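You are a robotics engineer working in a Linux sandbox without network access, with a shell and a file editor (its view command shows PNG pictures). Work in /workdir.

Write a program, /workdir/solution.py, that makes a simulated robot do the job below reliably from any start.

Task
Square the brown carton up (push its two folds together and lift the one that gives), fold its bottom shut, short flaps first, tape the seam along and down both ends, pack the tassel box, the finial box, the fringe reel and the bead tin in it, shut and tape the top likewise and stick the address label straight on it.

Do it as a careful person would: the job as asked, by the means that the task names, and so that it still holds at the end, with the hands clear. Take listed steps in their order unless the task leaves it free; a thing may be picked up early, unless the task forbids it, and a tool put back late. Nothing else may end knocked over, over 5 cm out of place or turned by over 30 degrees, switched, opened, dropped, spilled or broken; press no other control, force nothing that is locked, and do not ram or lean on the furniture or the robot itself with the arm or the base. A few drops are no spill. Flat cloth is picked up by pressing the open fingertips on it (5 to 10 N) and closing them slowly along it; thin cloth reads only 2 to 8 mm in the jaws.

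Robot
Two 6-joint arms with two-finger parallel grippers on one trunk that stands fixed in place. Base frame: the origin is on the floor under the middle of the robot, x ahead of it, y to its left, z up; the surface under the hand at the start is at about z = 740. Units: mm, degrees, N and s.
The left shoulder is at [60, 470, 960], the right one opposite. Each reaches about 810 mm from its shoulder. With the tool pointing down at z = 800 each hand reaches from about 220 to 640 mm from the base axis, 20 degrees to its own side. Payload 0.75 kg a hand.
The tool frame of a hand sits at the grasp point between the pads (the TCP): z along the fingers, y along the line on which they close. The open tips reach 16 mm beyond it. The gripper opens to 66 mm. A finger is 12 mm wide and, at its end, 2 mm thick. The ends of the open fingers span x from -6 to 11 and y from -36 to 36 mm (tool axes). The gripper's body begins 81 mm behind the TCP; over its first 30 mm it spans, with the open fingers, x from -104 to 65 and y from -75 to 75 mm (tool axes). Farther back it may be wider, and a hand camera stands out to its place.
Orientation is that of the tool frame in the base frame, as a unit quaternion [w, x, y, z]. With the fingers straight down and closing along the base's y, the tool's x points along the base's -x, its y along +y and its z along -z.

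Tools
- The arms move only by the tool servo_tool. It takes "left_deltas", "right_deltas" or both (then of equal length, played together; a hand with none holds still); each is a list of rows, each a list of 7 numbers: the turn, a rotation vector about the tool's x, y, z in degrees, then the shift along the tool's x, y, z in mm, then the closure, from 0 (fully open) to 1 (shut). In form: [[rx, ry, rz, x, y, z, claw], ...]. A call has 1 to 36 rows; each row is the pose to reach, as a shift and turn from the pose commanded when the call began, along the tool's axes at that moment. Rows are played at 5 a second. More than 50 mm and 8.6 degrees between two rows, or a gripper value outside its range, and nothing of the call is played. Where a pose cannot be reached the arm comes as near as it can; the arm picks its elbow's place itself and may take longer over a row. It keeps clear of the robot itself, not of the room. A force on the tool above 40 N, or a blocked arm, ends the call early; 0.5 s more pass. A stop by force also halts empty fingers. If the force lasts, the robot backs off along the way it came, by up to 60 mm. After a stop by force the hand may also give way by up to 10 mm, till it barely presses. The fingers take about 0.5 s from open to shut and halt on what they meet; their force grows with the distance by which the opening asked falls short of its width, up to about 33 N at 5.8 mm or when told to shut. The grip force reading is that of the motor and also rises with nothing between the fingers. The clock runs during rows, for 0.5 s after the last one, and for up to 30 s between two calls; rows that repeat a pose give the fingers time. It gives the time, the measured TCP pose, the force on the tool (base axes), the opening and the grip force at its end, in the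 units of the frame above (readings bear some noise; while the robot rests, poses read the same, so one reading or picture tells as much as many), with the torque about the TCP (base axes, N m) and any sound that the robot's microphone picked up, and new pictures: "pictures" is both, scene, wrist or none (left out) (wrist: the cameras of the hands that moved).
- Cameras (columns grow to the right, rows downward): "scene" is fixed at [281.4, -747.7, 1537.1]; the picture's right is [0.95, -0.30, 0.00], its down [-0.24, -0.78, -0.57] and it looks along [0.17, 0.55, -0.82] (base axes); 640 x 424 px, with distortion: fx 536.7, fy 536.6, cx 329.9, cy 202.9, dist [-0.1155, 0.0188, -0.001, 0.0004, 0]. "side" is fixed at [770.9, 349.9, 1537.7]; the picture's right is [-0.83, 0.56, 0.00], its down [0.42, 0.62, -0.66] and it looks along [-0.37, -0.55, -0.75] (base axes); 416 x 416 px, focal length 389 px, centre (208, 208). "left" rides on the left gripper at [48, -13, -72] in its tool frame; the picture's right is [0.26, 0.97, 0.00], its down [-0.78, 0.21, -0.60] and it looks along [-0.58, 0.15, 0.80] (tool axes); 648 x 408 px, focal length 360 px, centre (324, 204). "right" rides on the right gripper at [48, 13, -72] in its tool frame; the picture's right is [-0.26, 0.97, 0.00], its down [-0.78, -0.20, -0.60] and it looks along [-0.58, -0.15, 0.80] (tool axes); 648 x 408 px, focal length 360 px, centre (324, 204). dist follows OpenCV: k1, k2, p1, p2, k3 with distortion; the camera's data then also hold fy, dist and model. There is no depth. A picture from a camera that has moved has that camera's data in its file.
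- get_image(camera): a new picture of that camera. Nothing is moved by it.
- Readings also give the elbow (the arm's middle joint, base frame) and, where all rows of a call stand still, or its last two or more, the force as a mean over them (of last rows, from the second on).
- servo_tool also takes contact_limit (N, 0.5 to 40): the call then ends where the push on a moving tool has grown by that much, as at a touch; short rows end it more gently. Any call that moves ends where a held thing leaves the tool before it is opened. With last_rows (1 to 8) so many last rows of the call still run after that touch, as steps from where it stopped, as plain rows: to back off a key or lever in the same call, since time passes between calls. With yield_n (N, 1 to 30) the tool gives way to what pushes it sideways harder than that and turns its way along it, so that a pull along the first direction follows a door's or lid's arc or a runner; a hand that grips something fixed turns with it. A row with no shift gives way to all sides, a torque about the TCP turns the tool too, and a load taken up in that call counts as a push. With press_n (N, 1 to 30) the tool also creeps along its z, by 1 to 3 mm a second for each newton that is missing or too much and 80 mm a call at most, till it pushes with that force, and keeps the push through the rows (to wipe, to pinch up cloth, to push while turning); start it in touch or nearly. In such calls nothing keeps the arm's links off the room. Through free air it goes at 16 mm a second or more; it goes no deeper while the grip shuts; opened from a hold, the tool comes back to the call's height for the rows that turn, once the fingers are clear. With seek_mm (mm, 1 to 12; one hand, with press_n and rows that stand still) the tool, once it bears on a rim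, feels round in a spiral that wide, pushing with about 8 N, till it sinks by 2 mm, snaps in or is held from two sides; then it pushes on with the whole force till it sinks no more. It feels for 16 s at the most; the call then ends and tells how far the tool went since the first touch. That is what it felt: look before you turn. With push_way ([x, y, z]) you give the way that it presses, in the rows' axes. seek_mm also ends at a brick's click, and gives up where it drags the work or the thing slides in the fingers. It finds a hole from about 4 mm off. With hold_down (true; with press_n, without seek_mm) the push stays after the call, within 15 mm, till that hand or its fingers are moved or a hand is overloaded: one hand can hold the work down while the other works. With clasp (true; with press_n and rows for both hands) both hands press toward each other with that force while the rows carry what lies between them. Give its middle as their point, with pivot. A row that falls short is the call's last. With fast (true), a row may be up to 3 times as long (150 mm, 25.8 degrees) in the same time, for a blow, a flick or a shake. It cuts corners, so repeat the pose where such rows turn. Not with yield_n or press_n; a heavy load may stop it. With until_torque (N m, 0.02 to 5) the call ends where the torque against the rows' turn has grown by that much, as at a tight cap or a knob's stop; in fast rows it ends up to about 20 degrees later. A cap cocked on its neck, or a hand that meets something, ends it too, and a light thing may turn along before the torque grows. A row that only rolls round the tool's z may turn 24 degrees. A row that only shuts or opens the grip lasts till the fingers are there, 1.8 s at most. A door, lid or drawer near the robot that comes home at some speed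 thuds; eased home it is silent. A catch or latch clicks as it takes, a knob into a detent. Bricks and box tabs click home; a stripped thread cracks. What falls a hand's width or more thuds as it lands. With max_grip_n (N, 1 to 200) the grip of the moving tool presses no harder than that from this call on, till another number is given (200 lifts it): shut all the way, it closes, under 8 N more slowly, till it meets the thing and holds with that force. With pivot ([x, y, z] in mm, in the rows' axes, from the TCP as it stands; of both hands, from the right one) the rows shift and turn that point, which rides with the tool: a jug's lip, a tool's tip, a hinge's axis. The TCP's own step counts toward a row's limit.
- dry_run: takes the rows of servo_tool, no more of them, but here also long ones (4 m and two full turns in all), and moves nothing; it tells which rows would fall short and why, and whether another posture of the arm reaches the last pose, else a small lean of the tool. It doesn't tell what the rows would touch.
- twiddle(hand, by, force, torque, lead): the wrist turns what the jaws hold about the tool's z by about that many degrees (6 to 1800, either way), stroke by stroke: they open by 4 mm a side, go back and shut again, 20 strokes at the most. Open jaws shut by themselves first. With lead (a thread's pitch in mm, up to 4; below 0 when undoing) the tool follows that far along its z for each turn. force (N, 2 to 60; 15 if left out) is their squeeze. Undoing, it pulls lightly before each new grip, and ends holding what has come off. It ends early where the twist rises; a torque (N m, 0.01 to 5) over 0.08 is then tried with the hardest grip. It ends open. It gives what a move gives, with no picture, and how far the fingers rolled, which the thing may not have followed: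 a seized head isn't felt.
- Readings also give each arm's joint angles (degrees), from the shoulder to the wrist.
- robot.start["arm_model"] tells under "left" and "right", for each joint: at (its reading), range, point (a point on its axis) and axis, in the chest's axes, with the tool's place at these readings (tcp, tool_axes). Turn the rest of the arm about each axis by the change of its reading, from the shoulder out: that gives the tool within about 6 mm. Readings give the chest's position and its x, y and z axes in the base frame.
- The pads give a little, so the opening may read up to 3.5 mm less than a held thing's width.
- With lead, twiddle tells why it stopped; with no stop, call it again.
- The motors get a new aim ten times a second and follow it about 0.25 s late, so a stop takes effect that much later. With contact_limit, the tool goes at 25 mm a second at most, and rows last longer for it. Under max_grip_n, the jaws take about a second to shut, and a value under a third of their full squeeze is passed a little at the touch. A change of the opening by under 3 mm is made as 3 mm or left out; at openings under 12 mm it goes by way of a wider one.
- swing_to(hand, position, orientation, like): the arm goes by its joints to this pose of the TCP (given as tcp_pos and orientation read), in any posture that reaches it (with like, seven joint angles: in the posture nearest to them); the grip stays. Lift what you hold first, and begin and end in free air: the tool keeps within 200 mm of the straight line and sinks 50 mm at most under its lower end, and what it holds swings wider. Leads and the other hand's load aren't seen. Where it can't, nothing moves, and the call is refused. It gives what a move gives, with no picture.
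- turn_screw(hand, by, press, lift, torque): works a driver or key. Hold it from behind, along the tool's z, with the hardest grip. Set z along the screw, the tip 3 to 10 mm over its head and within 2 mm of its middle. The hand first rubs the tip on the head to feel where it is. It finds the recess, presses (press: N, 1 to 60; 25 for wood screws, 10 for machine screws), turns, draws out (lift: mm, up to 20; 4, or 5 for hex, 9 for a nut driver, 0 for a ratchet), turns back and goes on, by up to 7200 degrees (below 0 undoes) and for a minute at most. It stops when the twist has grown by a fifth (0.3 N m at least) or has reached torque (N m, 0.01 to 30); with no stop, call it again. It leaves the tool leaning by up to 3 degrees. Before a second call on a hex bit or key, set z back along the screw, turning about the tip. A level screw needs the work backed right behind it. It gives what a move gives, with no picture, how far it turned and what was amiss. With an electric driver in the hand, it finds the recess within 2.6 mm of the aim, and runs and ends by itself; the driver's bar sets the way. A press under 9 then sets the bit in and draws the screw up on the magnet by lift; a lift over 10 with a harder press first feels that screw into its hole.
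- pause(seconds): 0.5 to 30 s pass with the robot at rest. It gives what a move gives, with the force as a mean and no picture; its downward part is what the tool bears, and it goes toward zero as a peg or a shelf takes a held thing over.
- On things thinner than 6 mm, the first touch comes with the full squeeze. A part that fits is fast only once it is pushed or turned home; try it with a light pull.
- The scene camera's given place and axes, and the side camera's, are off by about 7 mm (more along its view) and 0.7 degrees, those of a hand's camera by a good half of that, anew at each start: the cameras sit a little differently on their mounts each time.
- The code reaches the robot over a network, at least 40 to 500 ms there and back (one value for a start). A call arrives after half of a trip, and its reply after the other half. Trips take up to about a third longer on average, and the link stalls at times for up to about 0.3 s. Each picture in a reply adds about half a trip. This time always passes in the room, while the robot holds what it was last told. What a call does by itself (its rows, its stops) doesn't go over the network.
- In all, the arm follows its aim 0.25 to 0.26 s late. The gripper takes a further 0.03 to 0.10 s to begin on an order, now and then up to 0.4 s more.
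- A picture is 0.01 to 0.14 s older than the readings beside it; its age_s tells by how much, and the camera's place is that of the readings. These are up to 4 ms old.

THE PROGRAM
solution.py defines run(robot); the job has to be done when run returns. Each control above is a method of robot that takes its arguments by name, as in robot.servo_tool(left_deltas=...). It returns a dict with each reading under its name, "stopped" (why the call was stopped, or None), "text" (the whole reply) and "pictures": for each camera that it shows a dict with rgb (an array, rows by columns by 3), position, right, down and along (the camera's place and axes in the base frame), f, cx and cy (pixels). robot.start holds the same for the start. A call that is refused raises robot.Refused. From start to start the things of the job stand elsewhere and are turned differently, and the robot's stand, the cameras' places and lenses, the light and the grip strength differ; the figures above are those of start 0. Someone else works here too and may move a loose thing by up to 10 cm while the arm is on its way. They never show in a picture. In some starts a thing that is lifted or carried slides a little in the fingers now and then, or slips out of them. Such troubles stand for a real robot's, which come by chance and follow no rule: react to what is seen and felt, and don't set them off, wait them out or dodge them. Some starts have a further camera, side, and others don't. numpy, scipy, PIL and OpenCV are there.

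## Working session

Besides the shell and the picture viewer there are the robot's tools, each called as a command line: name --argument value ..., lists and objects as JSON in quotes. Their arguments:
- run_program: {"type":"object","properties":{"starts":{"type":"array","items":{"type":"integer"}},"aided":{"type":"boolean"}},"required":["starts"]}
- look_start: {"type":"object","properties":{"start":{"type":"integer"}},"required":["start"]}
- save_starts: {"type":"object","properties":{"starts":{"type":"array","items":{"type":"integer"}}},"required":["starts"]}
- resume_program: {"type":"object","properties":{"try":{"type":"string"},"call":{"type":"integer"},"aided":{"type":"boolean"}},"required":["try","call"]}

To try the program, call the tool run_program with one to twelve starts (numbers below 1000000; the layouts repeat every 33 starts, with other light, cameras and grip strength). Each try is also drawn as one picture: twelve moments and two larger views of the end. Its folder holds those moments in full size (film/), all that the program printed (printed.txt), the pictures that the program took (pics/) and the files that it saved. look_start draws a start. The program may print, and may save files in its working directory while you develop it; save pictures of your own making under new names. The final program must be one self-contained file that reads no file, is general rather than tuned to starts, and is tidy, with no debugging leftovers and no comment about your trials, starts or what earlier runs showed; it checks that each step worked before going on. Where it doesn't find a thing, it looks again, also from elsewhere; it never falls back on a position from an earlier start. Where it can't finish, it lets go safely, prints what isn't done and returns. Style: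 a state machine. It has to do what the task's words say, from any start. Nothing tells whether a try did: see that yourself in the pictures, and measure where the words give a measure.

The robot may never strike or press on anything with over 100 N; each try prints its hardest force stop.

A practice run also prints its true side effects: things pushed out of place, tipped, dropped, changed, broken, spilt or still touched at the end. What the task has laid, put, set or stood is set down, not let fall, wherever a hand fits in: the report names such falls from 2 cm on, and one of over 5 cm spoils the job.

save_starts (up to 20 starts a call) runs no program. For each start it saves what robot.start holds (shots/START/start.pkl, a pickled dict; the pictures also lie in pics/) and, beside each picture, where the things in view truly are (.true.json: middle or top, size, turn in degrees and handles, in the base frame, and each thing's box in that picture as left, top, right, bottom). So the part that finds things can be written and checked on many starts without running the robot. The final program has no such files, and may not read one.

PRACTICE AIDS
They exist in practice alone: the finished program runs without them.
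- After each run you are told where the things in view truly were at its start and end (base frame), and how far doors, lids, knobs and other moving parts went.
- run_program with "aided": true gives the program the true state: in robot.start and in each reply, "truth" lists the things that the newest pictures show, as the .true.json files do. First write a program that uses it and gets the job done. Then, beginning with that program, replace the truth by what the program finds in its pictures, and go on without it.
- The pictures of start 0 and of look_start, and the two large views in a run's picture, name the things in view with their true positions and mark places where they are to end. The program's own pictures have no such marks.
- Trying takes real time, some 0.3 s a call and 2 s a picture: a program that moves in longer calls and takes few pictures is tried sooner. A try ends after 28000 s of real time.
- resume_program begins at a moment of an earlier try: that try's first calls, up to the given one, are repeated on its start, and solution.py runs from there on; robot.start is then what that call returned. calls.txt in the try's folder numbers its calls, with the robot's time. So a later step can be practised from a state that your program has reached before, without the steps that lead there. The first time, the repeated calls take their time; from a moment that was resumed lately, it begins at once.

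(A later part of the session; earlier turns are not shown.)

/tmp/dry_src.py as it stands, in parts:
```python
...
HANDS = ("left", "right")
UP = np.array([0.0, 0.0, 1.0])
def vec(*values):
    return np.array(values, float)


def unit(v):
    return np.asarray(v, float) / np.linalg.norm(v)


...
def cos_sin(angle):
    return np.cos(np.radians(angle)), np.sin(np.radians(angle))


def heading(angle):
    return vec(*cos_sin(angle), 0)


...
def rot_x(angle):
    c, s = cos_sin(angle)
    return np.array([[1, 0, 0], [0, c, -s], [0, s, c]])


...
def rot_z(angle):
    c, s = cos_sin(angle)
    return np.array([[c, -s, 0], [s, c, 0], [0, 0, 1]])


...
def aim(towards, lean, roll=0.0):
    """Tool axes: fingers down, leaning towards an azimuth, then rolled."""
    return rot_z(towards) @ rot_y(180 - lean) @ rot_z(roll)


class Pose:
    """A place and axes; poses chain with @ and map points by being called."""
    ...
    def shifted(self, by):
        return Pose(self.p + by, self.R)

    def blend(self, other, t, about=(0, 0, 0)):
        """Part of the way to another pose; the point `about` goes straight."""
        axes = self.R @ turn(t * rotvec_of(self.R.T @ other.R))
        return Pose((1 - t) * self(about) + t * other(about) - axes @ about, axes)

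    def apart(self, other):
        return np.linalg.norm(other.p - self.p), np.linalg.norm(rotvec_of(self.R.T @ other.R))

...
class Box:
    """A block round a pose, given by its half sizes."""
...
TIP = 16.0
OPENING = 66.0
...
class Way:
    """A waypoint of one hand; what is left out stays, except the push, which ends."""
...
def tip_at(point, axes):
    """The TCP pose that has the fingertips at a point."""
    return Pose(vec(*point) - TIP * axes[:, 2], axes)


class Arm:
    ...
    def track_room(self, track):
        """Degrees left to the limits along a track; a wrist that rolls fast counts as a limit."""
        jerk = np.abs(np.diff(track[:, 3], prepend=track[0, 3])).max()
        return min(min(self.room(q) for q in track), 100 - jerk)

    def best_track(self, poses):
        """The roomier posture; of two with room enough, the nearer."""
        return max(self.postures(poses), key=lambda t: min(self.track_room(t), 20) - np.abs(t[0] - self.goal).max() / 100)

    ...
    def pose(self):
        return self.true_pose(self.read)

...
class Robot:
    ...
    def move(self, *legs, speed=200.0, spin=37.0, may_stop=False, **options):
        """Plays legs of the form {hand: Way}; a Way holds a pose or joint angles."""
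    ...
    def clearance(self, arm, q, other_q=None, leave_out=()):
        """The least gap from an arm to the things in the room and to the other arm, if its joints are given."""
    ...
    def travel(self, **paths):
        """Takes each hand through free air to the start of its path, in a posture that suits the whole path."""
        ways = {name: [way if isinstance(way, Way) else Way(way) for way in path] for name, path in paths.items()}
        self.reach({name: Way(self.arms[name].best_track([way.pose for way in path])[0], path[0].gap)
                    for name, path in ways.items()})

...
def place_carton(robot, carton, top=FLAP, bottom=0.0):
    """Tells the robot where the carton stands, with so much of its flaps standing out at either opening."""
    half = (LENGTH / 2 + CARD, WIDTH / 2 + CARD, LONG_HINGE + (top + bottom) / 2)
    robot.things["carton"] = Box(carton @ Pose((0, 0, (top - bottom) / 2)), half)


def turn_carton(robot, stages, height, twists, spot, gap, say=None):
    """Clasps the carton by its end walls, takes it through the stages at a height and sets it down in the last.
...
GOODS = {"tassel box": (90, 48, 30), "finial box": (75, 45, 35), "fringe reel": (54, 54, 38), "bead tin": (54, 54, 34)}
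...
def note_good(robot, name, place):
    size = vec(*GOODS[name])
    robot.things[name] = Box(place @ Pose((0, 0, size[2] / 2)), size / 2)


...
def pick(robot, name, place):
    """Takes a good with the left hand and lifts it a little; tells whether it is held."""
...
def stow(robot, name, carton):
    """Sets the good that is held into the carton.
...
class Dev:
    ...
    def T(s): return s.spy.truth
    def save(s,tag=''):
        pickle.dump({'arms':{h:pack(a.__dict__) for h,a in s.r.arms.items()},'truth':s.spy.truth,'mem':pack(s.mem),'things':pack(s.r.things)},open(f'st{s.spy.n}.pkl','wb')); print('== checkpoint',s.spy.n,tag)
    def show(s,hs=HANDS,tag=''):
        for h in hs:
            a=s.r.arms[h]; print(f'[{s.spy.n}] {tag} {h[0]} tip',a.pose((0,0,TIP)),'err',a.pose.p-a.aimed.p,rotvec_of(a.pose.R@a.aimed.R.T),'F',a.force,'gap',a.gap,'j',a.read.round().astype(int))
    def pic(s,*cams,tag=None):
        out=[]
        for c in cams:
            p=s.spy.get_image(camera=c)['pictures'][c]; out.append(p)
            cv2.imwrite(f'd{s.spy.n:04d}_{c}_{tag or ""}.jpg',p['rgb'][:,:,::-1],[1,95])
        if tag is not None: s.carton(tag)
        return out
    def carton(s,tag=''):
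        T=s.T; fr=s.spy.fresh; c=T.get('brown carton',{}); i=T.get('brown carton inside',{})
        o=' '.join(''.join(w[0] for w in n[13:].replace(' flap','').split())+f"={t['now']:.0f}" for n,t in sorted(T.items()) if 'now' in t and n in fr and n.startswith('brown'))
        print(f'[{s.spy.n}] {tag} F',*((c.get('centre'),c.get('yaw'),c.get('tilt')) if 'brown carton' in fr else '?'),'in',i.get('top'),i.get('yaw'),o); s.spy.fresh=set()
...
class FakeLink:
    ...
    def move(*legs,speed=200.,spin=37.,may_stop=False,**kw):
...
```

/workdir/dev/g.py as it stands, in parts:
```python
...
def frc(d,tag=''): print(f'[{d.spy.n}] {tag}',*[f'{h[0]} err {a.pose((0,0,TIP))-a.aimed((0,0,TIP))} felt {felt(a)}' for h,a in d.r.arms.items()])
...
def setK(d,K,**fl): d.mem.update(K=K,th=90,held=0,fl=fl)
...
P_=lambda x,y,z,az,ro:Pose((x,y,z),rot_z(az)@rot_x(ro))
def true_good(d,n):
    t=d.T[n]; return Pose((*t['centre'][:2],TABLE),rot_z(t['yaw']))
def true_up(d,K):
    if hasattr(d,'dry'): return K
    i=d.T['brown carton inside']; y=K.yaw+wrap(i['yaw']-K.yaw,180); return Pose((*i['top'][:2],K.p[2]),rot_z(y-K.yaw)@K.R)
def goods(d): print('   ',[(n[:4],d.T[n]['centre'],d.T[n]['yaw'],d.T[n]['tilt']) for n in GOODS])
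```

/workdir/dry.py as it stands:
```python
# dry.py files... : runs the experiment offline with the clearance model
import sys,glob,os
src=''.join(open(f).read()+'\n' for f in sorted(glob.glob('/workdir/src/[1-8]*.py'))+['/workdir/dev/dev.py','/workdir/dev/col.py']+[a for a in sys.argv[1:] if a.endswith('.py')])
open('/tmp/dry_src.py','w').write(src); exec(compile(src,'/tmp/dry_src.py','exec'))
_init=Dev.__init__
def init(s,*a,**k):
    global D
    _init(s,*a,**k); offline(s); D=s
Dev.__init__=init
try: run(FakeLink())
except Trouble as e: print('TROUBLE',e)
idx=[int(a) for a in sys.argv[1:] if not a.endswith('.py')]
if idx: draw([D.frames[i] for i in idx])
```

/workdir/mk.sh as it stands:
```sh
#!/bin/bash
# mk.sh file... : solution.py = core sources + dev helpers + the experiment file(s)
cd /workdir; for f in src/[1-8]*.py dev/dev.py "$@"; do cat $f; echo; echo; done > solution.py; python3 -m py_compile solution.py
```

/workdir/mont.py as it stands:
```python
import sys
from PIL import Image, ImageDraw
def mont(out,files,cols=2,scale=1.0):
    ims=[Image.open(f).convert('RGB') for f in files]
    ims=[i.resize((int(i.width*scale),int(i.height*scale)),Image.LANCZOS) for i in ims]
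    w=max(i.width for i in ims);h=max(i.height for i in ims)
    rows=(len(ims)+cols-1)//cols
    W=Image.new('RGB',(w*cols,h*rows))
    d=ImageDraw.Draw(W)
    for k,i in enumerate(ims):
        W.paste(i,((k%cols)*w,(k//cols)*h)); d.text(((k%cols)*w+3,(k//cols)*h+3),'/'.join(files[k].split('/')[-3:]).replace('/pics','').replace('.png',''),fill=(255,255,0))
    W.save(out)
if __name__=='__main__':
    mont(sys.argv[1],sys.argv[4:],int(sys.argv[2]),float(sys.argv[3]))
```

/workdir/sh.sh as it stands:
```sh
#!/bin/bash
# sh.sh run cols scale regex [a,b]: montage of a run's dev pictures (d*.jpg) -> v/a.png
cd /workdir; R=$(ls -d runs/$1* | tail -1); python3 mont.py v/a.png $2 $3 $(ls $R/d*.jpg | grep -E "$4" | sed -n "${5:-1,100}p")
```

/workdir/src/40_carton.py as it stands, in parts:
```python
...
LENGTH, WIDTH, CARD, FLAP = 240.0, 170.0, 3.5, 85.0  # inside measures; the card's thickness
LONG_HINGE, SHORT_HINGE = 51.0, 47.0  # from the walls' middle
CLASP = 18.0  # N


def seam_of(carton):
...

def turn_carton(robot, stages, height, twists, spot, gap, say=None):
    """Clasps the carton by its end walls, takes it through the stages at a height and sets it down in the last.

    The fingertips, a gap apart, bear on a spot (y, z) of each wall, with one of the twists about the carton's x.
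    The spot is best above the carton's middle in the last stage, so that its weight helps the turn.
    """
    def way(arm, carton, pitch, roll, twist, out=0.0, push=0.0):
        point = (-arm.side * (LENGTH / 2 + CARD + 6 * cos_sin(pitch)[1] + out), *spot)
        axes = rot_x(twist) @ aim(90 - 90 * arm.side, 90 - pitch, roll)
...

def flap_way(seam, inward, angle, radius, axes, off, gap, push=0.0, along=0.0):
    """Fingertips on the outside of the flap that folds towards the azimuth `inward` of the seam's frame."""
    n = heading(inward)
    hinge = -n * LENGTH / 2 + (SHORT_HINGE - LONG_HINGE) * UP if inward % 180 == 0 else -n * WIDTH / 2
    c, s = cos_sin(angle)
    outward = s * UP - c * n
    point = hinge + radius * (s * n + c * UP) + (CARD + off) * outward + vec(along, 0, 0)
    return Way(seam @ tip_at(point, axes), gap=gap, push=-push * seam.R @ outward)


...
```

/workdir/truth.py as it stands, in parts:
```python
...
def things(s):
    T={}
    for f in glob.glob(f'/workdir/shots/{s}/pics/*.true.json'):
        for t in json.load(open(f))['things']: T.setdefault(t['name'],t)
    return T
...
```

resume_program --try "045_start18" --call 213 --aided true

```text
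start 18: the program crashed; ended at 476 s after 10 calls; force stops 1, the hardest at 40 N; side effects: order right is still touched; order back bottom is still touched; picture: runs/047_start18/film.png
truly, at the start (base frame, mm): brown carton middle [435.0, -115.0, 742.0], turned -90.0 degrees; tassel box middle [305.0, 103.0, 755.0], turned 164.0 degrees; brown carton inside top [390.0, -115.0, 828.0], turned -90.0 degrees; finial box middle [437.0, 223.0, 757.0], turned -154.0 degrees; fringe reel middle [431.0, 52.0, 759.0], turned 13.0 degrees; bead tin middle [343.0, 252.0, 757.0], turned -142.0 degrees; address label middle [540.0, 130.0, 815.0], turned -90.0 degrees; brown carton front bottom flap middle [341.0, -115.0, 742.0], turned to 0.0 degrees (shut 90.0, open 0.0); brown carton left wall middle [435.0, -80.0, 749.0], turned to 2.0 degrees (shut 90.0, open 0.0); brown carton left bottom flap middle [345.0, -80.0, 749.0], turned to 0.0 degrees (shut 90.0, open 0.0); brown carton back wall middle [435.0, -285.0, 752.0], turned to 178.0 degrees (shut 90.0, open 0.0); brown carton back bottom flap middle [341.0, -285.0, 752.0], turned to 0.0 degrees (shut 90.0, open 0.0); brown carton left top flap middle [525.0, -80.0, 749.0], turned to 0.0 degrees (shut 90.0, open 0.0); brown carton front top flap middle [529.0, -115.0, 742.0], turned to 0.0 degrees (shut 90.0, open 0.0); brown carton back top flap middle [529.0, -285.0, 752.0], turned to 0.0 degrees (shut 90.0, open 0.0); label feeder middle [566.0, 130.0, 777.0], turned -90.0 degrees
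truly, at the end (base frame, mm): brown carton middle [310.0, -134.0, 878.0], turned -76.0 degrees; tassel box middle [300.0, 361.0, 755.0], turned -180.0 degrees; brown carton inside top [395.0, -112.0, 922.0], turned -76.0 degrees; finial box middle [437.0, 223.0, 757.0], turned -154.0 degrees; fringe reel middle [416.0, 369.0, 759.0], turned 60.0 degrees; bead tin middle [343.0, 252.0, 757.0], turned -142.0 degrees; address label middle [540.0, 130.0, 815.0], turned -90.0 degrees; brown carton left bottom flap middle [375.0, -38.0, 924.0], turned to 90.0 degrees (shut 90.0, open 0.0); brown carton right wall middle [426.0, -232.0, 879.0], turned to 88.4 degrees (shut 90.0, open 0.0); brown carton right bottom flap middle [416.0, -190.0, 926.0], turned to 90.0 degrees (shut 90.0, open 0.0); brown carton left wall middle [365.0, 4.0, 876.0], turned to 88.4 degrees (shut 90.0, open 0.0); brown carton back bottom flap middle [438.0, -105.0, 928.0], turned to 90.3 degrees (shut 90.0, open 0.0); brown carton front bottom flap middle [352.0, -122.0, 929.0], turned to 90.2 degrees (shut 90.0, open 0.0); brown carton right top flap middle [425.0, -234.0, 790.0], turned to 0.0 degrees (shut 90.0, open 0.0); brown carton back wall middle [480.0, -95.0, 878.0], turned to 91.6 degrees (shut 90.0, open 0.0); brown carton left top flap middle [365.0, 3.0, 786.0], turned to -0.0 degrees (shut 90.0, open 0.0)
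truly, parts that move: brown carton front bottom flap turns from 90 (shut) to 0 (open) degrees: 0 at the start, 0 to 90.3 on the way, 90.2 at the end; brown carton left wall turns from 90 (shut) to 0 (open) degrees: 2 at the start, 2 to 88.4 on the way, 88.4 at the end; brown carton left bottom flap turns from 90 (shut) to 0 (open) degrees: 0 at the start, 0 to 90 on the way, 90 at the end; brown carton back wall turns from 90 (shut) to 0 (open) degrees: 178 at the start, 91.6 to 178 on the way, 91.6 at the end; brown carton back bottom flap turns from 90 (shut) to 0 (open) degrees: 0 at the start, 0 to 90.3 on the way, 90.3 at the end; brown carton left top flap turns from 90 (shut) to 0 (open) degrees: 0 at the start, 0 to 0 on the way, -0 at the end; brown carton front top flap turns from 90 (shut) to 0 (open) degrees: 0 at the start, 0 to 0 on the way, 0 at the end; brown carton back top flap turns from 90 (shut) to 0 (open) degrees: 0 at the start, 0 to 2.2 on the way, 2.2 at the end
{'left': (25, 0, -159), 'right': (45, 180, -181)} [15.0, 13.0]
[217]  l tip [334.4 -13.1 911.4] err [-0.2 -2.1  0.2] [-0.4 -0.7 -0.2] F [-6.4  8.4 -8.5] gap 22.7 j [ 61  20 119  10 -26  15]
[217]  r tip [ 504.8 -200.7  907.7] err [ 0.6 -1.4 -3.6] [ 0.7  1.2 -0.4] F [ 6.3 -7.4 -6.3] gap 21.3 j [16 49 52 41 98 64]
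[218] 3 F [338.0, -174.0, 876.0] -47.0 90 in [401.0, -115.0, 921.0] -47.0 bb=90 bt=2 bw=92 fb=90 lb=90 lt=-0 lw=88 rb=90 rt=0 rw=88
     None
[219]  l tip [398.6   0.8 930.1] err [ 0.9 -2.2 -0.3] [-0.3 -0.4 -0.2] F [ 6.5  0.2 -6.3] gap 22.7 j [ 48  22 112 -34 -24  -4]
[219]  r tip [ 456.8 -240.5  933.4] err [-2.   2.5  2.9] [ 0.7 -0.1  1.2] F [10.2 -6.6 -1.4] gap 21.1 j [ 10  10 125  90  48  -6]
[220] -12 F [297.0, -151.0, 877.0] -75.0 90 in [381.0, -128.0, 921.0] -75.0 bb=90 bw=92 fb=90 lb=90 lt=-0 lw=88 rb=90 rt=0 rw=88
     None
[221]  l tip [380.   -9.6 951.2] err [ -7.8 -10.    5.9] [-0.5 -0.9 -1.7] F [ 2.3 -0.8  3.5] gap 22.7 j [ 57  23 117   6 -42 -75]
[221]  r tip [ 434.8 -229.2  942.9] err [-13.7  15.8  -2. ] [-0.6 -0.1  4.1] F [2.3 0.2 4. ] gap 21.3 j [ 11  21 137 124  76 -73]
[222] -4 F [288.0, -135.0, 876.0] -75.0 90 in [372.0, -113.0, 921.0] -75.0 bb=90 bw=92 fb=90 lb=90 lt=-0 lw=88 rb=90 rt=0 rw=88
     None
   ! 223 servo_tool ['stopped in row 5 (right hand): the force on the tool passed its limit at 40 N (the readings are from after the stop); the commanded pose is now the measured one']
Traceback (most recent call last):
  File "solution.py", line 939, in run
    turn_carton(r,[K,P_(405,-125,876,104,180),ly],925,range(-225,-89,22),(20,14),22,say); d.show(); d.pic('side',tag='lying'); d.save()
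    ~~~~~~~~~~~^^^^^^^^^^^^^^^^^^^^^^^^^^^^^^^^^^^^^^^^^^^^^^^^^^^^^^^^^^^^^^^^^^^^^^^^^
  File "solution.py", line 543, in turn_carton
    robot.move(*legs)
    ~~~~~~~~~~^^^^^^^
  File "solution.py", line 408, in move
    raise Trouble(reply["stopped"])
<run_path>.Trouble: stopped in row 5 (right hand): the force on the tool passed its limit at 40 N (the readings are from after the stop); the commanded pose is now the measured one
```

```bash
cd /workdir; rm v/a.png; ./sh.sh 047 5 0.55 "side|left"
```

```text
(no output)
```

View /workdir/v/a.png

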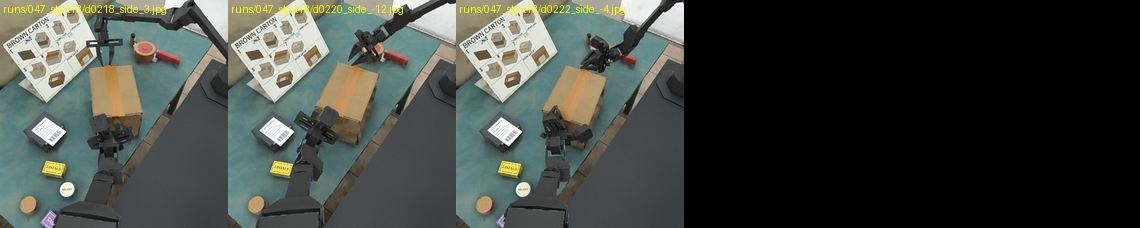

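```bash
cd /workdir; cat > dev/e3.py <<'E'
def run(robot):
    d=Dev(robot,state=(45,213)); r=d.r; L,R=r.left,r.right
    r.things['feeder']=Box(Pose((566,130,777)),(59,60,38))
    K=P_(404,-118,876,132,180); place_carton(r,K); setK(d,K,lb=90,rb=90,fb=90,bb=90); d.mem['held']=1
    K2=P_(405,-125,876,100,180)
    turn_carton(r,[K,K2],876,[-180],(0,10),66); d.pic('side',tag='yawed'); K=true_up(d,K2); d.mem['K']=K; place_carton(r,K); d.save()
    def both(K,pitch,gap,spot,out=0,push=0,twist=180):
        return {n:Way(K@tip_at((-a.side*(123.5+6*abs(cos_sin(pitch)[1])+out),*spot),rot_x(twist)@aim(90-90*a.side,90-pitch,0 if n=='left' else 180)),gap=gap,push=a.side*push*K.R[:,0]) for n,a in r.arms.items()}
    for spec,push in (((12,66,(0,25)),18),((12,66,(0,25)),28),((25,66,(0,25)),18),((12,22,(0,25)),18),((3,66,(0,25)),18),((12,22,(0,-5)),18)):
        r.move(both(K,*spec,out=15)); r.move({**both(K,*spec),'speed':40},{**both(K,*spec,push=push),'rows':4},{**both(K.shifted(25*UP),*spec,push=push),'speed':50},{'rows':3})
        print(spec,push); frc(d); print(L.force,R.force,np.linalg.norm(L.pose((0,0,TIP))-R.pose((0,0,TIP)))); d.pic('side',tag='lift')
        if not hasattr(d,'dry'): print('      ',[d.T['brown carton '+n+' wall']['centre'][2] for n in ('left','right')])
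        r.move({**both(K,*spec,push=push),'speed':50},{**both(K,*spec),'rows':3},{**both(K,*spec,out=15),'speed':50})
E
python3 dry.py dev/g.py dev/e3.py | grep "^~" | head -12; ./mk.sh dev/g.py dev/e3.py
```

```text
~214 rows 7 room {'l': 39, 'l5': 10, 'r': 15, 'r5': 83} 
~215 rows 2 room {'l': 51, 'l5': 0} 
~216 rows 7 room {'l': 45, 'l5': 18, 'r': 15, 'r5': 99} l.cam/platform:7@6
~217 rows 24 room {'l': 39, 'l5': 29, 'r': 16, 'r5': 66} l.cam/platform:8@0
~218 rows 25 room {'l': 32, 'l5': 39, 'r': 28, 'r5': 69} 
~219 rows 12 room {'l': 30, 'l5': 52, 'r': 29, 'r5': 82} 
~220 rows 8 room {'l': 30, 'l5': 52, 'r': 29, 'r5': 82} 
~221 rows 1 room {'l': 32, 'l5': 56, 'r': 29, 'r5': 83} 
~222 rows 12 room {'l': 30, 'l5': 52, 'r': 29, 'r5': 82} 
~223 rows 8 room {'l': 30, 'l5': 52, 'r': 29, 'r5': 82} 
~224 rows 2 room {'l': 35, 'l5': 39, 'r': 33, 'r5': 73} 
~225 rows 12 room {'l': 36, 'l5': 36, 'r': 37, 'r5': 72} 
```

resume_program --try "045_start18" --call 213 --aided true

```text
start 18: the program ran to its end; ended at 510 s after 29 calls; force stops 0; side effects: none; picture: runs/048_start18/film.png
truly, at the start (base frame, mm): brown carton middle [435.0, -115.0, 742.0], turned -90.0 degrees; tassel box middle [305.0, 103.0, 755.0], turned 164.0 degrees; brown carton inside top [390.0, -115.0, 828.0], turned -90.0 degrees; finial box middle [437.0, 223.0, 757.0], turned -154.0 degrees; fringe reel middle [431.0, 52.0, 759.0], turned 13.0 degrees; bead tin middle [343.0, 252.0, 757.0], turned -142.0 degrees; address label middle [540.0, 130.0, 815.0], turned -90.0 degrees; brown carton front bottom flap middle [341.0, -115.0, 742.0], turned to 0.0 degrees (shut 90.0, open 0.0); brown carton left wall middle [435.0, -80.0, 749.0], turned to 2.0 degrees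 (shut 90.0, open 0.0); brown carton left bottom flap middle [345.0, -80.0, 749.0], turned to 0.0 degrees (shut 90.0, open 0.0); brown carton back wall middle [435.0, -285.0, 752.0], turned to 178.0 degrees (shut 90.0, open 0.0); brown carton back bottom flap middle [341.0, -285.0, 752.0], turned to 0.0 degrees (shut 90.0, open 0.0); brown carton left top flap middle [525.0, -80.0, 749.0], turned to 0.0 degrees (shut 90.0, open 0.0); brown carton front top flap middle [529.0, -115.0, 742.0], turned to 0.0 degrees (shut 90.0, open 0.0); brown carton back top flap middle [529.0, -285.0, 752.0], turned to 0.0 degrees (shut 90.0, open 0.0); label feeder middle [566.0, 130.0, 777.0], turned -90.0 degrees
truly, at the end (base frame, mm): brown carton middle [351.0, -132.0, 876.0], turned -79.0 degrees; tassel box middle [300.0, 361.0, 755.0], turned -180.0 degrees; brown carton inside top [436.0, -115.0, 921.0], turned -79.0 degrees; finial box middle [437.0, 223.0, 757.0], turned -154.0 degrees; fringe reel middle [416.0, 369.0, 759.0], turned 60.0 degrees; bead tin middle [343.0, 252.0, 757.0], turned -142.0 degrees; address label middle [540.0, 130.0, 815.0], turned -90.0 degrees; brown carton right wall middle [461.0, -236.0, 876.0], turned to 88.4 degrees (shut 90.0, open 0.0); brown carton left wall middle [413.0, 2.0, 876.0], turned to 88.4 degrees (shut 90.0, open 0.0); brown carton right bottom flap middle [453.0, -194.0, 923.0], turned to 89.9 degrees (shut 90.0, open 0.0); brown carton left bottom flap middle [420.0, -40.0, 923.0], turned to 89.9 degrees (shut 90.0, open 0.0); brown carton left top flap middle [413.0, 2.0, 787.0], turned to -0.0 degrees (shut 90.0, open 0.0); brown carton right top flap middle [461.0, -236.0, 787.0], turned to 0.0 degrees (shut 90.0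, open 0.0); brown carton front bottom flap middle [393.0, -123.0, 927.0], turned to 90.2 degrees (shut 90.0, open 0.0); brown carton back bottom flap middle [480.0, -111.0, 927.0], turned to 90.2 degrees (shut 90.0, open 0.0); brown carton back wall middle [522.0, -102.0, 876.0], turned to 91.6 degrees (shut 90.0, open 0.0)
truly, parts that move: brown carton front bottom flap turns from 90 (shut) to 0 (open) degrees: 0 at the start, 0 to 90.3 on the way, 90.2 at the end; brown carton left wall turns from 90 (shut) to 0 (open) degrees: 2 at the start, 2 to 88.4 on the way, 88.4 at the end; brown carton left bottom flap turns from 90 (shut) to 0 (open) degrees: 0 at the start, 0 to 90 on the way, 89.9 at the end; brown carton back wall turns from 90 (shut) to 0 (open) degrees: 178 at the start, 91.6 to 178 on the way, 91.6 at the end; brown carton back bottom flap turns from 90 (shut) to 0 (open) degrees: 0 at the start, 0 to 90.3 on the way, 90.2 at the end; brown carton left top flap turns from 90 (shut) to 0 (open) degrees: 0 at the start, 0 to 0 on the way, -0 at the end; brown carton front top flap turns from 90 (shut) to 0 (open) degrees: 0 at the start, 0 to 1.1 on the way, 1.1 at the end; brown carton back top flap turns from 90 (shut) to 0 (open) degrees: 0 at the start, 0 to 2.2 on the way, 2.2 at the end
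[218] yawed F [345.0, -135.0, 876.0] -79.0 90 in [430.0, -118.0, 921.0] -79.0 bb=90 bt=2 bw=92 fb=90 ft=1 lb=90 lt=-0 lw=88 rb=90 rt=0 rw=88
== checkpoint 218 
(12, 66, (0, 25)) 18
[220]  l err [-0.7 -1.1 -1.9] felt [  6.9 -21.4  -2.5] r err [ 0.4 -0.5  1. ] felt [-5.5 17.5 -2.4]
[ 6.3  3.1 -9.5] [11.7 -7.3 -7. ] 249.13599107220404
[221] lift F [344.0, -133.0, 900.0] -78.0 90 in [428.0, -114.0, 945.0] -78.0 bb=90 bw=92 fb=90 lb=90 lt=-0 lw=88 rb=90 rt=0 rw=88
       [898.0, 903.0]
(12, 66, (0, 25)) 28
[224]  l err [ 0.5 -0.7 -1. ] felt [  7.8 -31.1  -6.3] r err [-0.5 -0.4  0.2] felt [-5.3 28.6 -5.6]
[ 4.4  5.7 -9.5] [ 10.3 -12.2  -6.7] 249.04902081230068
[225] lift F [345.0, -133.0, 902.0] -78.0 90 in [430.0, -114.0, 947.0] -78.0 bb=90 bw=92 fb=90 lb=90 lt=-0 lw=88 rb=90 rt=0 rw=88
       [899.0, 905.0]
(25, 66, (0, 25)) 18
[228]  l err [-0.7 -0.3 -2.2] felt [  7.8 -23.8  -8.4] r err [1.1 0.2 1.2] felt [-5.1 17.6 -4.5]
[-0.9  7.8 -6.6] [11.  -8.1 -5.5] 251.96701728082053
[229] lift F [344.0, -132.0, 876.0] -78.0 90 in [429.0, -114.0, 921.0] -78.0 bb=90 bw=92 fb=90 lb=90 lt=-0 lw=88 rb=90 rt=0 rw=88
       [876.0, 876.0]
(12, 22, (0, 25)) 18
[232]  l err [-1.9 -0.7 -2.6] felt [  8.2 -23.4  -6. ] r err [ 2.7 -0.2 -0.7] felt [-5.9 17.3 -3.6]
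[ 5.1  2.5 -9.3] [11.2 -7.6 -7.2] 249.90141542357665
[233] lift F [349.0, -131.0, 900.0] -78.0 90 in [434.0, -113.0, 945.0] -78.0 bb=90 bw=92 fb=90 lb=90 lt=-0 lw=88 rb=90 rt=0 rw=88
       [897.0, 904.0]
(3, 66, (0, 25)) 18
[236]  l err [-1.7 -1.  -3. ] felt [  5.  -18.4  -2.6] r err [ 0.5 -1.  -0.3] felt [-5.5 18.  -1.1]
[  5.5   3.3 -10.6] [10.  -8.3 -7.5] 248.08099359261115
[237] lift F [348.0, -133.0, 900.0] -78.0 90 in [433.0, -114.0, 944.0] -78.0 bb=90 bw=92 fb=90 lb=90 lt=-0 lw=88 rb=90 rt=0 rw=88
       [897.0, 902.0]
(12, 22, (0, -5)) 18
[240]  l err [-1.7 -1.5 -1.8] felt [  6.5 -20.2  -3.5] r err [ 1.4 -1.1 -0.7] felt [-5.7 18.3 -3. ]
[ 6.   2.1 -7.4] [10.3 -6.5 -6.2] 249.64915805666416
[241] lift F [352.0, -132.0, 900.0] -79.0 90 in [437.0, -114.0, 944.0] -79.0 bb=90 bw=92 fb=90 lb=90 lt=-0 lw=88 rb=90 rt=0 rw=88
       [898.0, 902.0]
```

```bash
cd /workdir; python3 - <<'E'
s=open('src/40_carton.py').read()
i=s.index('def turn_carton('); j=s.index('def flap_way(')
s=s[:i]+'''def carry_carton(robot, start, end, height, way, styles, force, say=None):
    """Takes the carton between both hands from one pose to the other; each hand holds in the style that suits it."""
    def worth(arm, style):
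        track = arm.best_track([way(arm, carton, 0, *style) for carton in (start, *between[::2], end)])
        free = min(robot.clearance(arm, q, leave_out=("carton",)) for q in track)
        measures = vec(arm.track_room(track), 0.7 * free, np.abs(track[:, 4]).min() - 5)
        return min(*measures, 15) + np.minimum(measures, 40).sum() / 100

    def both(carton, push=0.0, out=0.0, **pace):
        poses = {name: way(arm, carton, out, *chosen[name]) for name, arm in robot.arms.items()}
        across = unit(poses["right"]((0, 0, TIP)) - poses["left"]((0, 0, TIP)))
        return {"left": Way(poses["left"], OPENING, push * across), "right": Way(poses["right"], OPENING, -push * across), **pace}

    shift, angle = start.apart(end)
    between = [start.blend(end, t) for t in np.linspace(0, 1, int(max(angle / 5.5, shift / 14)) + 2)]
    between = [Pose((*carton.p[:2], height), carton.R) for carton in between]
    chosen = {name: max(styles, key=lambda style: worth(arm, style)) for name, arm in robot.arms.items()}
    carrying = [both(carton, force) for carton in between]
    if say: print(chosen,[worth(a,chosen[n]) for n,a in robot.arms.items()])
    robot.travel(**{name: [leg[name] for leg in (both(start, out=25), *carrying, both(end))] for name in HANDS})
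    legs=[both(start, speed=40), both(start, force, rows=3), both(between[0], force, speed=80), *carrying[1:],
               both(end.shifted(min(height - end.p[2], 15) * UP), force, speed=100), both(end, force, speed=30),
               both(end, rows=3), both(end, out=25, speed=50)]
    if say:
        for a,b in ((0,-4),): robot.move(*legs[a:b]); say(str(b))
        legs=legs[-4:]
    robot.move(*legs)


def turn_carton(robot, start, end, twists, spot, say=None):
    """Clasps the carton at a spot (y, z) of its end walls, lifts it and turns it about its length.

    Only fingers that are nearly square to the wall bear on their rubber; the twists are about the carton's x.
    """
    def way(arm, carton, out, roll, twist):
        point = (-arm.side * (LENGTH / 2 + CARD + 1 + out), *spot)
        return carton @ tip_at(point, rot_x(twist) @ aim(90 - 90 * arm.side, 78, roll))

    carry_carton(robot, start, end, 925, way, list(product((0, 180), twists)), CLASP, say)


def slide_carton(robot, start, end, force, say=None):
    """Cradles two opposite corners of the standing carton between open fingers and slides it over the table."""
    def way(arm, carton, out, pitch, roll):
        hand = Pose(carton.p + 22 * UP, rot_z(carton.yaw + 90 + 90 * arm.side))
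        c, s = cos_sin(CRADLE)
        corner = vec(LENGTH / 2 + CARD, -WIDTH / 2 - CARD, 0)
        point = corner + OPENING / 2 * vec(-s, c, 0) + (out + 6 * cos_sin(pitch)[1]) * heading(-CRADLE)
        return hand @ tip_at(point, aim(180 - CRADLE, 90 - pitch, roll))

    carry_carton(robot, start, end, start.p[2], way, list(product((15, 24, 32), (0, 180))), force, say)


'''+s[j:]
s=s.replace("CLASP = 18.0  # N\n","CLASP = 18.0  # N\nCRADLE = 22.0  # degrees from the carton's length at which a hand meets a corner\n")
open('src/40_carton.py','w').write(s)
E
cat > dev/e3.py <<'E'
def run(robot):
    d=Dev(robot,state=(45,213)); r=d.r; L,R=r.left,r.right
    r.things['feeder']=Box(Pose((566,130,777)),(59,60,38)); r.things['gun']=Box(Pose((459,-533,769),rot_z(5)),(155,65,29))
    for n in GOODS: note_good(r,n,true_good(d,n))
    def say(t):
        if hasattr(d,'dry'): return
        d.show(); d.pic('side',tag=t)
    def at(K,tag):
        place_carton(r,K); setK(d,K,lb=90,rb=90,fb=90,bb=90); d.pic('side',tag=tag); d.save(); K=d.mem['K']=true_up(d,K); place_carton(r,K); return K
    K=P_(404,-118,876,132,180); place_carton(r,K); setK(d,K,lb=90,rb=90,fb=90,bb=90); d.mem['held']=1
    K2=P_(400,-130,876,100,180); slide_carton(r,K,K2,4,say); K=at(K2,'slid'); d.mem['held']=1
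    import sys
    E=P_(385,-130,793,100,0.5)
    turn_carton(r,K,E,range(-90,91,15),(0,20),say); E=at(E,'up'); d.mem['held']=1
    if not hasattr(d,'dry') and abs(d.T['brown carton']['centre'][2]-793)>5: return
    P=P_(362,-75,793,112,0); slide_carton(r,E,P,4,say); E=at(P,'slid')
    r.travel(right=[tip_at((400,-400,950),aim(45,20))])
    for n in GOODS:
        print(n,pick(r,n,true_good(d,n)),L.gap); stow(r,n,E); d.pic('side','left',tag=n[:4]); goods(d); d.save()
    d.mem['held']=1; P=P_(400,-140,793,131,0); slide_carton(r,E,P,4,say); E=at(P,'slid'); goods(d)
E
time python3 dry.py dev/g.py dev/e3.py | sed -n '1,26p;62,80p'; sed -i 's/100,0.5/100,359.5/' dev/e3.py;  python3 dry.py dev/g.py dev/e3.py | sed -n '6,14p'
```

```text
{'left': (15, 0), 'right': (32, 0)} [np.float64(15.94409491820978), np.float64(16.178863863697075)]
~214 rows 10 room {'l': 39, 'l5': 10, 'r': 40, 'r5': 80} 
~215 rows 2 room {'l': 48, 'l5': 0} 
~216 rows 9 room {'l': 45, 'l5': 16, 'r': 40, 'r5': 81} 
~217 rows 14 room {'l': 24, 'l5': 43, 'r': 38, 'r5': 51} 
~218 rows 8 room {'l': 24, 'l5': 63, 'r': 37, 'r5': 51} 
{'left': (0, -60), 'right': (180, -60)} [np.float64(6.823551482397935), np.float64(-0.02026059057338614)]
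~220 rows 48 room {'l': 20, 'l5': 65, 'r': 16, 'r5': 54} 
~222 rows 44 room {'l': 18, 'l5': 44, 'r': 16, 'r5': 82} 
~223 rows 15 room {'l': 23, 'l5': 52, 'r': 23, 'r5': 82} l.rail/table:8@14 r.rail/table:8@14 r.d405/table:11@14
{'left': (32, 0), 'right': (32, 0)} [np.float64(15.793671585754662), np.float64(16.05076048158279)]
~224 rows 22 room {'l': 28, 'l5': 53, 'r': 28, 'r5': 10} 
~225 rows 4 room {'r': 36, 'r5': 0} 
~226 rows 16 room {'l': 23, 'l5': 53, 'r': 27, 'r5': 15} 
~227 rows 13 room {'l': 21, 'l5': 43, 'r': 34, 'r5': 55} 
~228 rows 8 room {'l': 36, 'l5': 43, 'r': 44, 'r5': 56} 
~229 rows 10 room {'r': 45, 'r5': 10} 
~230 rows 3 room {'r': 50, 'r5': 3} 
~231 rows 7 room {'r': 52, 'r5': 17} 
~232 rows 12 room {'l': 38, 'l5': 10} 
~233 rows 5 room {'l': 50, 'l5': 2} 
~234 rows 13 room {'l': 9, 'l5': 14} 
~235 rows 4 room {'l': 8, 'l5': 45} 
~236 rows 6 room {'l': 8, 'l5': 45} 
~237 rows 3 room {'l': 8, 'l5': 48} 
tassel box False 0.0
~268 rows 3 room {'l': 49, 'l5': 23} 
bead tin False 0.0
~269 rows 18 room {'l': 34, 'l5': 31} 
~270 rows 12 room {'l': 17, 'l5': 59} l.rail/bt:9@11 l.rail/ft:11@9
~271 rows 3 room {'l': 15, 'l5': 59} l.rail/bt:8@1 l.rail/ft:11@0
~272 rows 4 room {'l': 15, 'l5': 60} l.rail/bt:8@0 l.rail/ft:11@1
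~273 rows 9 room {'l': 18, 'l5': 59} l.rail/bt:8@0 l.rail/ft:11@0
    [('tass', [300.0, 361.0, 755.0], -180.0, 0), ('fini', [437.0, 223.0, 757.0], -154.0, 0), ('frin', [416.0, 369.0, 759.0], 60.0, 0), ('bead', [343.0, 252.0, 757.0], -142.0, 0)]
{'left': (32, 0), 'right': (32, 0)} [np.float64(15.926716387538194), np.float64(16.00564531671789)]
~274 rows 10 room {'l': 35, 'l5': 10, 'r': 51, 'r5': 10} 
~275 rows 2 room {'l': 49, 'l5': 0} 
~276 rows 3 room {'r': 49, 'r5': 3} 
~277 rows 16 room {'l': 37, 'l5': 13, 'r': 44, 'r5': 15} 
~278 rows 14 room {'l': 35, 'l5': 25, 'r': 30, 'r5': 56} 
~279 rows 8 room {'l': 35, 'l5': 25, 'r': 27, 'r5': 75} 
    [('tass', [300.0, 361.0, 755.0], -180.0, 0), ('fini', [437.0, 223.0, 757.0], -154.0, 0), ('frin', [416.0, 369.0, 759.0], 60.0, 0), ('bead', [343.0, 252.0, 757.0], -142.0, 0)]
~218 rows 8 room {'l': 24, 'l5': 63, 'r': 37, 'r5': 51} 
{'left': (0, 60), 'right': (0, -60)} [np.float64(6.846439414657496), np.float64(-0.02026059057338614)]
~219 rows 28 room {'l': 23, 'l5': 65, 'r': 16, 'r5': 54} l.d405/platform:12@27
~221 rows 44 room {'l': 22, 'l5': 45, 'r': 16, 'r5': 83} 
~222 rows 15 room {'l': 19, 'l5': 60, 'r': 23, 'r5': 83} r.rail/table:7@8 l.rail/table:8@14
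{'left': (32, 0), 'right': (32, 0)} [np.float64(15.793671585754662), np.float64(16.05076048158279)]
~223 rows 30 room {'l': 25, 'l5': 53, 'r': 28, 'r5': 10} 
~224 rows 7 room {'r': 36, 'r5': 1} 
~225 rows 21 room {'l': 23, 'l5': 53, 'r': 27, 'r5': 13} 
real	0m8.436s
user	0m8.463s
sys	0m0.056s
```

```bash
cd /workdir; sed 's/        return min(\*measures, 15)/        if len(styles)>8 and abs(style[1])<=30: print(arm.name,style,measures,track[0].round(),track[-1].round())\n        return min(*measures, 15)/' src/40_carton.py > /tmp/40.py; cp src/40_carton.py /tmp/40.bak; cp /tmp/40.py src/40_carton.py; python3 dry.py dev/g.py dev/e3.py | grep -E "^(left|right)"; sed -i 's/100,359.5/100,0.5/' dev/e3.py;  python3 dry.py dev/g.py dev/e3.py | grep -E "^(left|right)"; cp /tmp/40.bak src/40_carton.py
```

```text
left (0, -30) [10.6 -5.9 41.6] [ 40.  54. 101. 137.  84. -14.] [ 47.  45. 113. 152.  61. 159.]
left (0, -15) [ -8.8 -13.   40.7] [ 42.  54. 102. 141.  85.  -1.] [ 46.  45. 112. 146.  60. 176.]
left (0, 0) [  6.8 -15.5  38.5] [  43.   54.  104.  -34.  -83. -168.] [ 45.  45. 110. -39. -57.  14.]
left (0, 15) [ 16.9 -13.   38.8] [  44.   53.  106.  -30.  -82. -155.] [ 43.  46. 108. -45. -58.  32.]
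left (0, 30) [18.1 -5.9 39.1] [  46.   52.  107.  -26.  -81. -141.] [ 42.  47. 107. -49. -60.  49.]
left (180, -30) [11.3 -4.6 39.4] [ 40.  54. 101. -43. -81. -14.] [ 47.  45. 113. -28. -59. 159.]
left (180, -15) [-8.8 -8.2 38.4] [ 42.  54. 102. -39. -83.  -1.] [ 46.  45. 112. -34. -58. 176.]
left (180, 0) [ 6.8 -9.5 40.8] [  43.   54.  104.  146.   85. -168.] [ 45.  45. 110. 141.  60.  14.]
left (180, 15) [10.9 -8.3 41. ] [  44.   53.  106.  150.   85. -155.] [ 43.  46. 108. 135.  61.  32.]
left (180, 30) [11.3 -4.9 41.4] [  46.   52.  107.  154.   83. -141.] [ 42.  47. 107. 131.  63.  49.]
right (0, -30) [ -7.  -11.7  74.7] [  2.  55.  98.  81. 104.  -3.] [  1.  45. 116.  83.  80. 169.]
right (0, -15) [ -2.  -14.8  77.7] [   2.   55.  101.  -97. -107. -170.] [   2.   45.  114. -100.  -83.    7.]
right (0, 0) [ -1.  -16.   78.8] [   2.   54.  103.  -94. -106. -157.] [   2.   45.  111. -103.  -84.   24.]
right (0, 15) [  0.7 -15.4  79.9] [   2.   53.  106.  -92. -104. -143.] [   2.   46.  108. -106.  -86.   41.]
right (0, 30) [  2.8 -12.7  79.8] [   1.   52.  109.  -90. -102. -130.] [   2.   48.  105. -108.  -88.   57.]
right (180, -30) [ -7.  -11.7  77.7] [   2.   55.   98.  -99. -107.   -3.] [  1.  45. 116. -97. -83. 169.]
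right (180, -15) [  4.1 -14.8  74.8] [   2.   55.  101.   83.  104. -170.] [  2.  45. 114.  80.  80.   7.]
right (180, 0) [ 15.7 -16.   75.8] [   2.   54.  103.   86.  103. -157.] [  2.  45. 111.  77.  81.  24.]
right (180, 15) [ 16.7 -15.4  76.9] [   2.   53.  106.   88.  101. -143.] [  2.  46. 108.  74.  83.  41.]
right (180, 30) [ 18.2 -12.7  76.9] [   1.   52.  109.   90.   99. -130.] [  2.  48. 105.  72.  85.  57.]
left (0, -30) [ 6.  -5.9 38.5] [ 40.  54. 101. -43. -81. 166.] [ 47.  45. 113. -29. -59. -20.]
left (0, -15) [ -6.6 -13.   38.9] [ 42.  54. 102. -39. -83. 179.] [ 46.  45. 112. -34. -57.  -2.]
left (0, 0) [ 10.7 -15.5  43. ] [ 43.  54. 104. 146.  85.  12.] [  45.   45.  110.  140.   60. -164.]
left (0, 15) [ 16.9 -13.   45.9] [ 44.  53. 106. 150.  85.  25.] [  43.   46.  108.  135.   61. -147.]
left (0, 30) [18.1 -5.9 49.5] [ 46.  52. 107. 154.  83.  39.] [  42.   47.  106.  131.   63. -130.]
left (180, -30) [ 6.  -4.9 40.8] [ 40.  54. 101. 137.  84. 166.] [ 47.  45. 113. 151.  61. -20.]
left (180, -15) [-7.3 -8.3 38.9] [ 42.  54. 102. -39. -83.  -1.] [  46.   45.  112.  -34.  -57. -182.]
left (180, 0) [10.7 -9.5 40.8] [ 43.  54. 104. -34. -83.  12.] [  45.   45.  110.  -40.  -57. -164.]
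left (180, 15) [16.9 -8.2 43.7] [ 44.  53. 106. -30. -82.  25.] [  43.   46.  108.  -45.  -58. -147.]
left (180, 30) [18.1 -4.6 47.3] [ 46.  52. 107. -26. -81.  39.] [  42.   47.  106.  -49.  -61. -130.]
right (0, -30) [ -6.3 -11.7  77.6] [   2.   55.   98.  -99. -107.  177.] [  1.  45. 115. -97. -83.  -9.]
right (0, -15) [  2.1 -14.8  74.8] [  2.  55. 101.  83. 104.  10.] [   2.   45.  113.   80.   80. -172.]
right (0, 0) [ 15.7 -16.   75.9] [  2.  54. 103.  86. 103.  23.] [   2.   45.  111.   77.   81. -155.]
right (0, 15) [ 16.7 -15.4  77.9] [  2.  53. 106.  88. 101.  37.] [   2.   46.  108.   74.   83. -138.]
right (0, 30) [ 18.2 -12.7  80.5] [  1.  52. 109.  90.  99.  50.] [   2.   48.  105.   72.   86. -122.]
right (180, -30) [ -6.3 -11.7  74.7] [  2.  55.  98.  81. 104. 177.] [  1.  45. 115.  83.  80.  -9.]
right (180, -15) [ -2.6 -14.8  77.8] [   2.   55.  101.  -97. -107.   10.] [   2.   45.  113. -100.  -83. -172.]
right (180, 0) [ -2.6 -16.   78.9] [   2.   54.  103.  -94. -106.   23.] [   2.   45.  111. -103.  -84. -155.]
right (180, 15) [ -2.7 -15.4  80.9] [   2.   53.  106.  -92. -104.   37.] [   2.   46.  108. -106.  -86. -138.]
right (180, 30) [ -2.8 -12.7  83.5] [   1.   52.  109.  -90. -102.   50.] [   2.   48.  105. -108.  -88. -122.]
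```

```bash
cd /workdir; python3 - <<'E'
s=open('src/40_carton.py').read()
s=s.replace("""        return carton @ tip_at(point, rot_x(twist) @ aim(90 - 90 * arm.side, 78, roll))""","""        downward = (carton.R @ rot_x(twist))[2, 2]
        return carton @ tip_at(point, rot_x(twist) @ aim(90 - 90 * arm.side, 90 - 12 * downward, roll))""")
open('src/40_carton.py','w').write(s)
E
sed -i 's/range(-90,91,15),(0,20)/range(-30,31,10),(0,25)/' dev/e3.py; python3 dry.py dev/g.py dev/e3.py | sed -n '7,16p'; sed -i 's/100,0.5/100,359.5/' dev/e3.py;  python3 dry.py dev/g.py dev/e3.py | sed -n '7,16p'
```

```text
{'left': (0, 20), 'right': (0, 10)} [np.float64(15.795935845420626), np.float64(15.800924602822166)]
~219 rows 29 room {'l': 28, 'l5': 10, 'r': 36, 'r5': 54} 
~220 rows 6 room {'l': 40, 'l5': 0} 
~221 rows 18 room {'l': 31, 'l5': 14, 'r': 29, 'r5': 86} 
~223 rows 44 room {'l': 29, 'l5': 51, 'r': 29, 'r5': 83} 
~224 rows 15 room {'l': 24, 'l5': 53, 'r': 25, 'r5': 82} 
{'left': (32, 0), 'right': (32, 0)} [np.float64(15.816106291536363), np.float64(16.05076048158279)]
~225 rows 24 room {'l': 29, 'l5': 56, 'r': 30, 'r5': 10} 
~226 rows 3 room {'r': 39, 'r5': 3} 
~227 rows 16 room {'l': 23, 'l5': 56, 'r': 27, 'r5': 15} 
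{'left': (0, 10), 'right': (0, 20)} [np.float64(15.792344185354068), np.float64(8.59175928022319)]
~219 rows 28 room {'l': 26, 'l5': 57, 'r': 36, 'r5': 10} 
~220 rows 5 room {'r': 40, 'r5': 2} 
~221 rows 22 room {'l': 26, 'l5': 57, 'r': 14, 'r5': 14} 
~223 rows 44 room {'l': 26, 'l5': 44, 'r': 8, 'r5': 86} 
~224 rows 15 room {'l': 25, 'l5': 48, 'r': 14, 'r5': 87} 
{'left': (32, 0), 'right': (32, 0)} [np.float64(15.793671585754662), np.float64(16.05076048158279)]
~225 rows 18 room {'l': 23, 'l5': 53, 'r': 16, 'r5': 57} 
~226 rows 13 room {'l': 21, 'l5': 43, 'r': 34, 'r5': 55} 
~227 rows 8 room {'l': 36, 'l5': 43, 'r': 44, 'r5': 56} 
```

```bash
cd /workdir; sed -i 's/100,359.5/100,0.5/' dev/e3.py; ./mk.sh dev/g.py dev/e3.py
```

```text
(no output)
```

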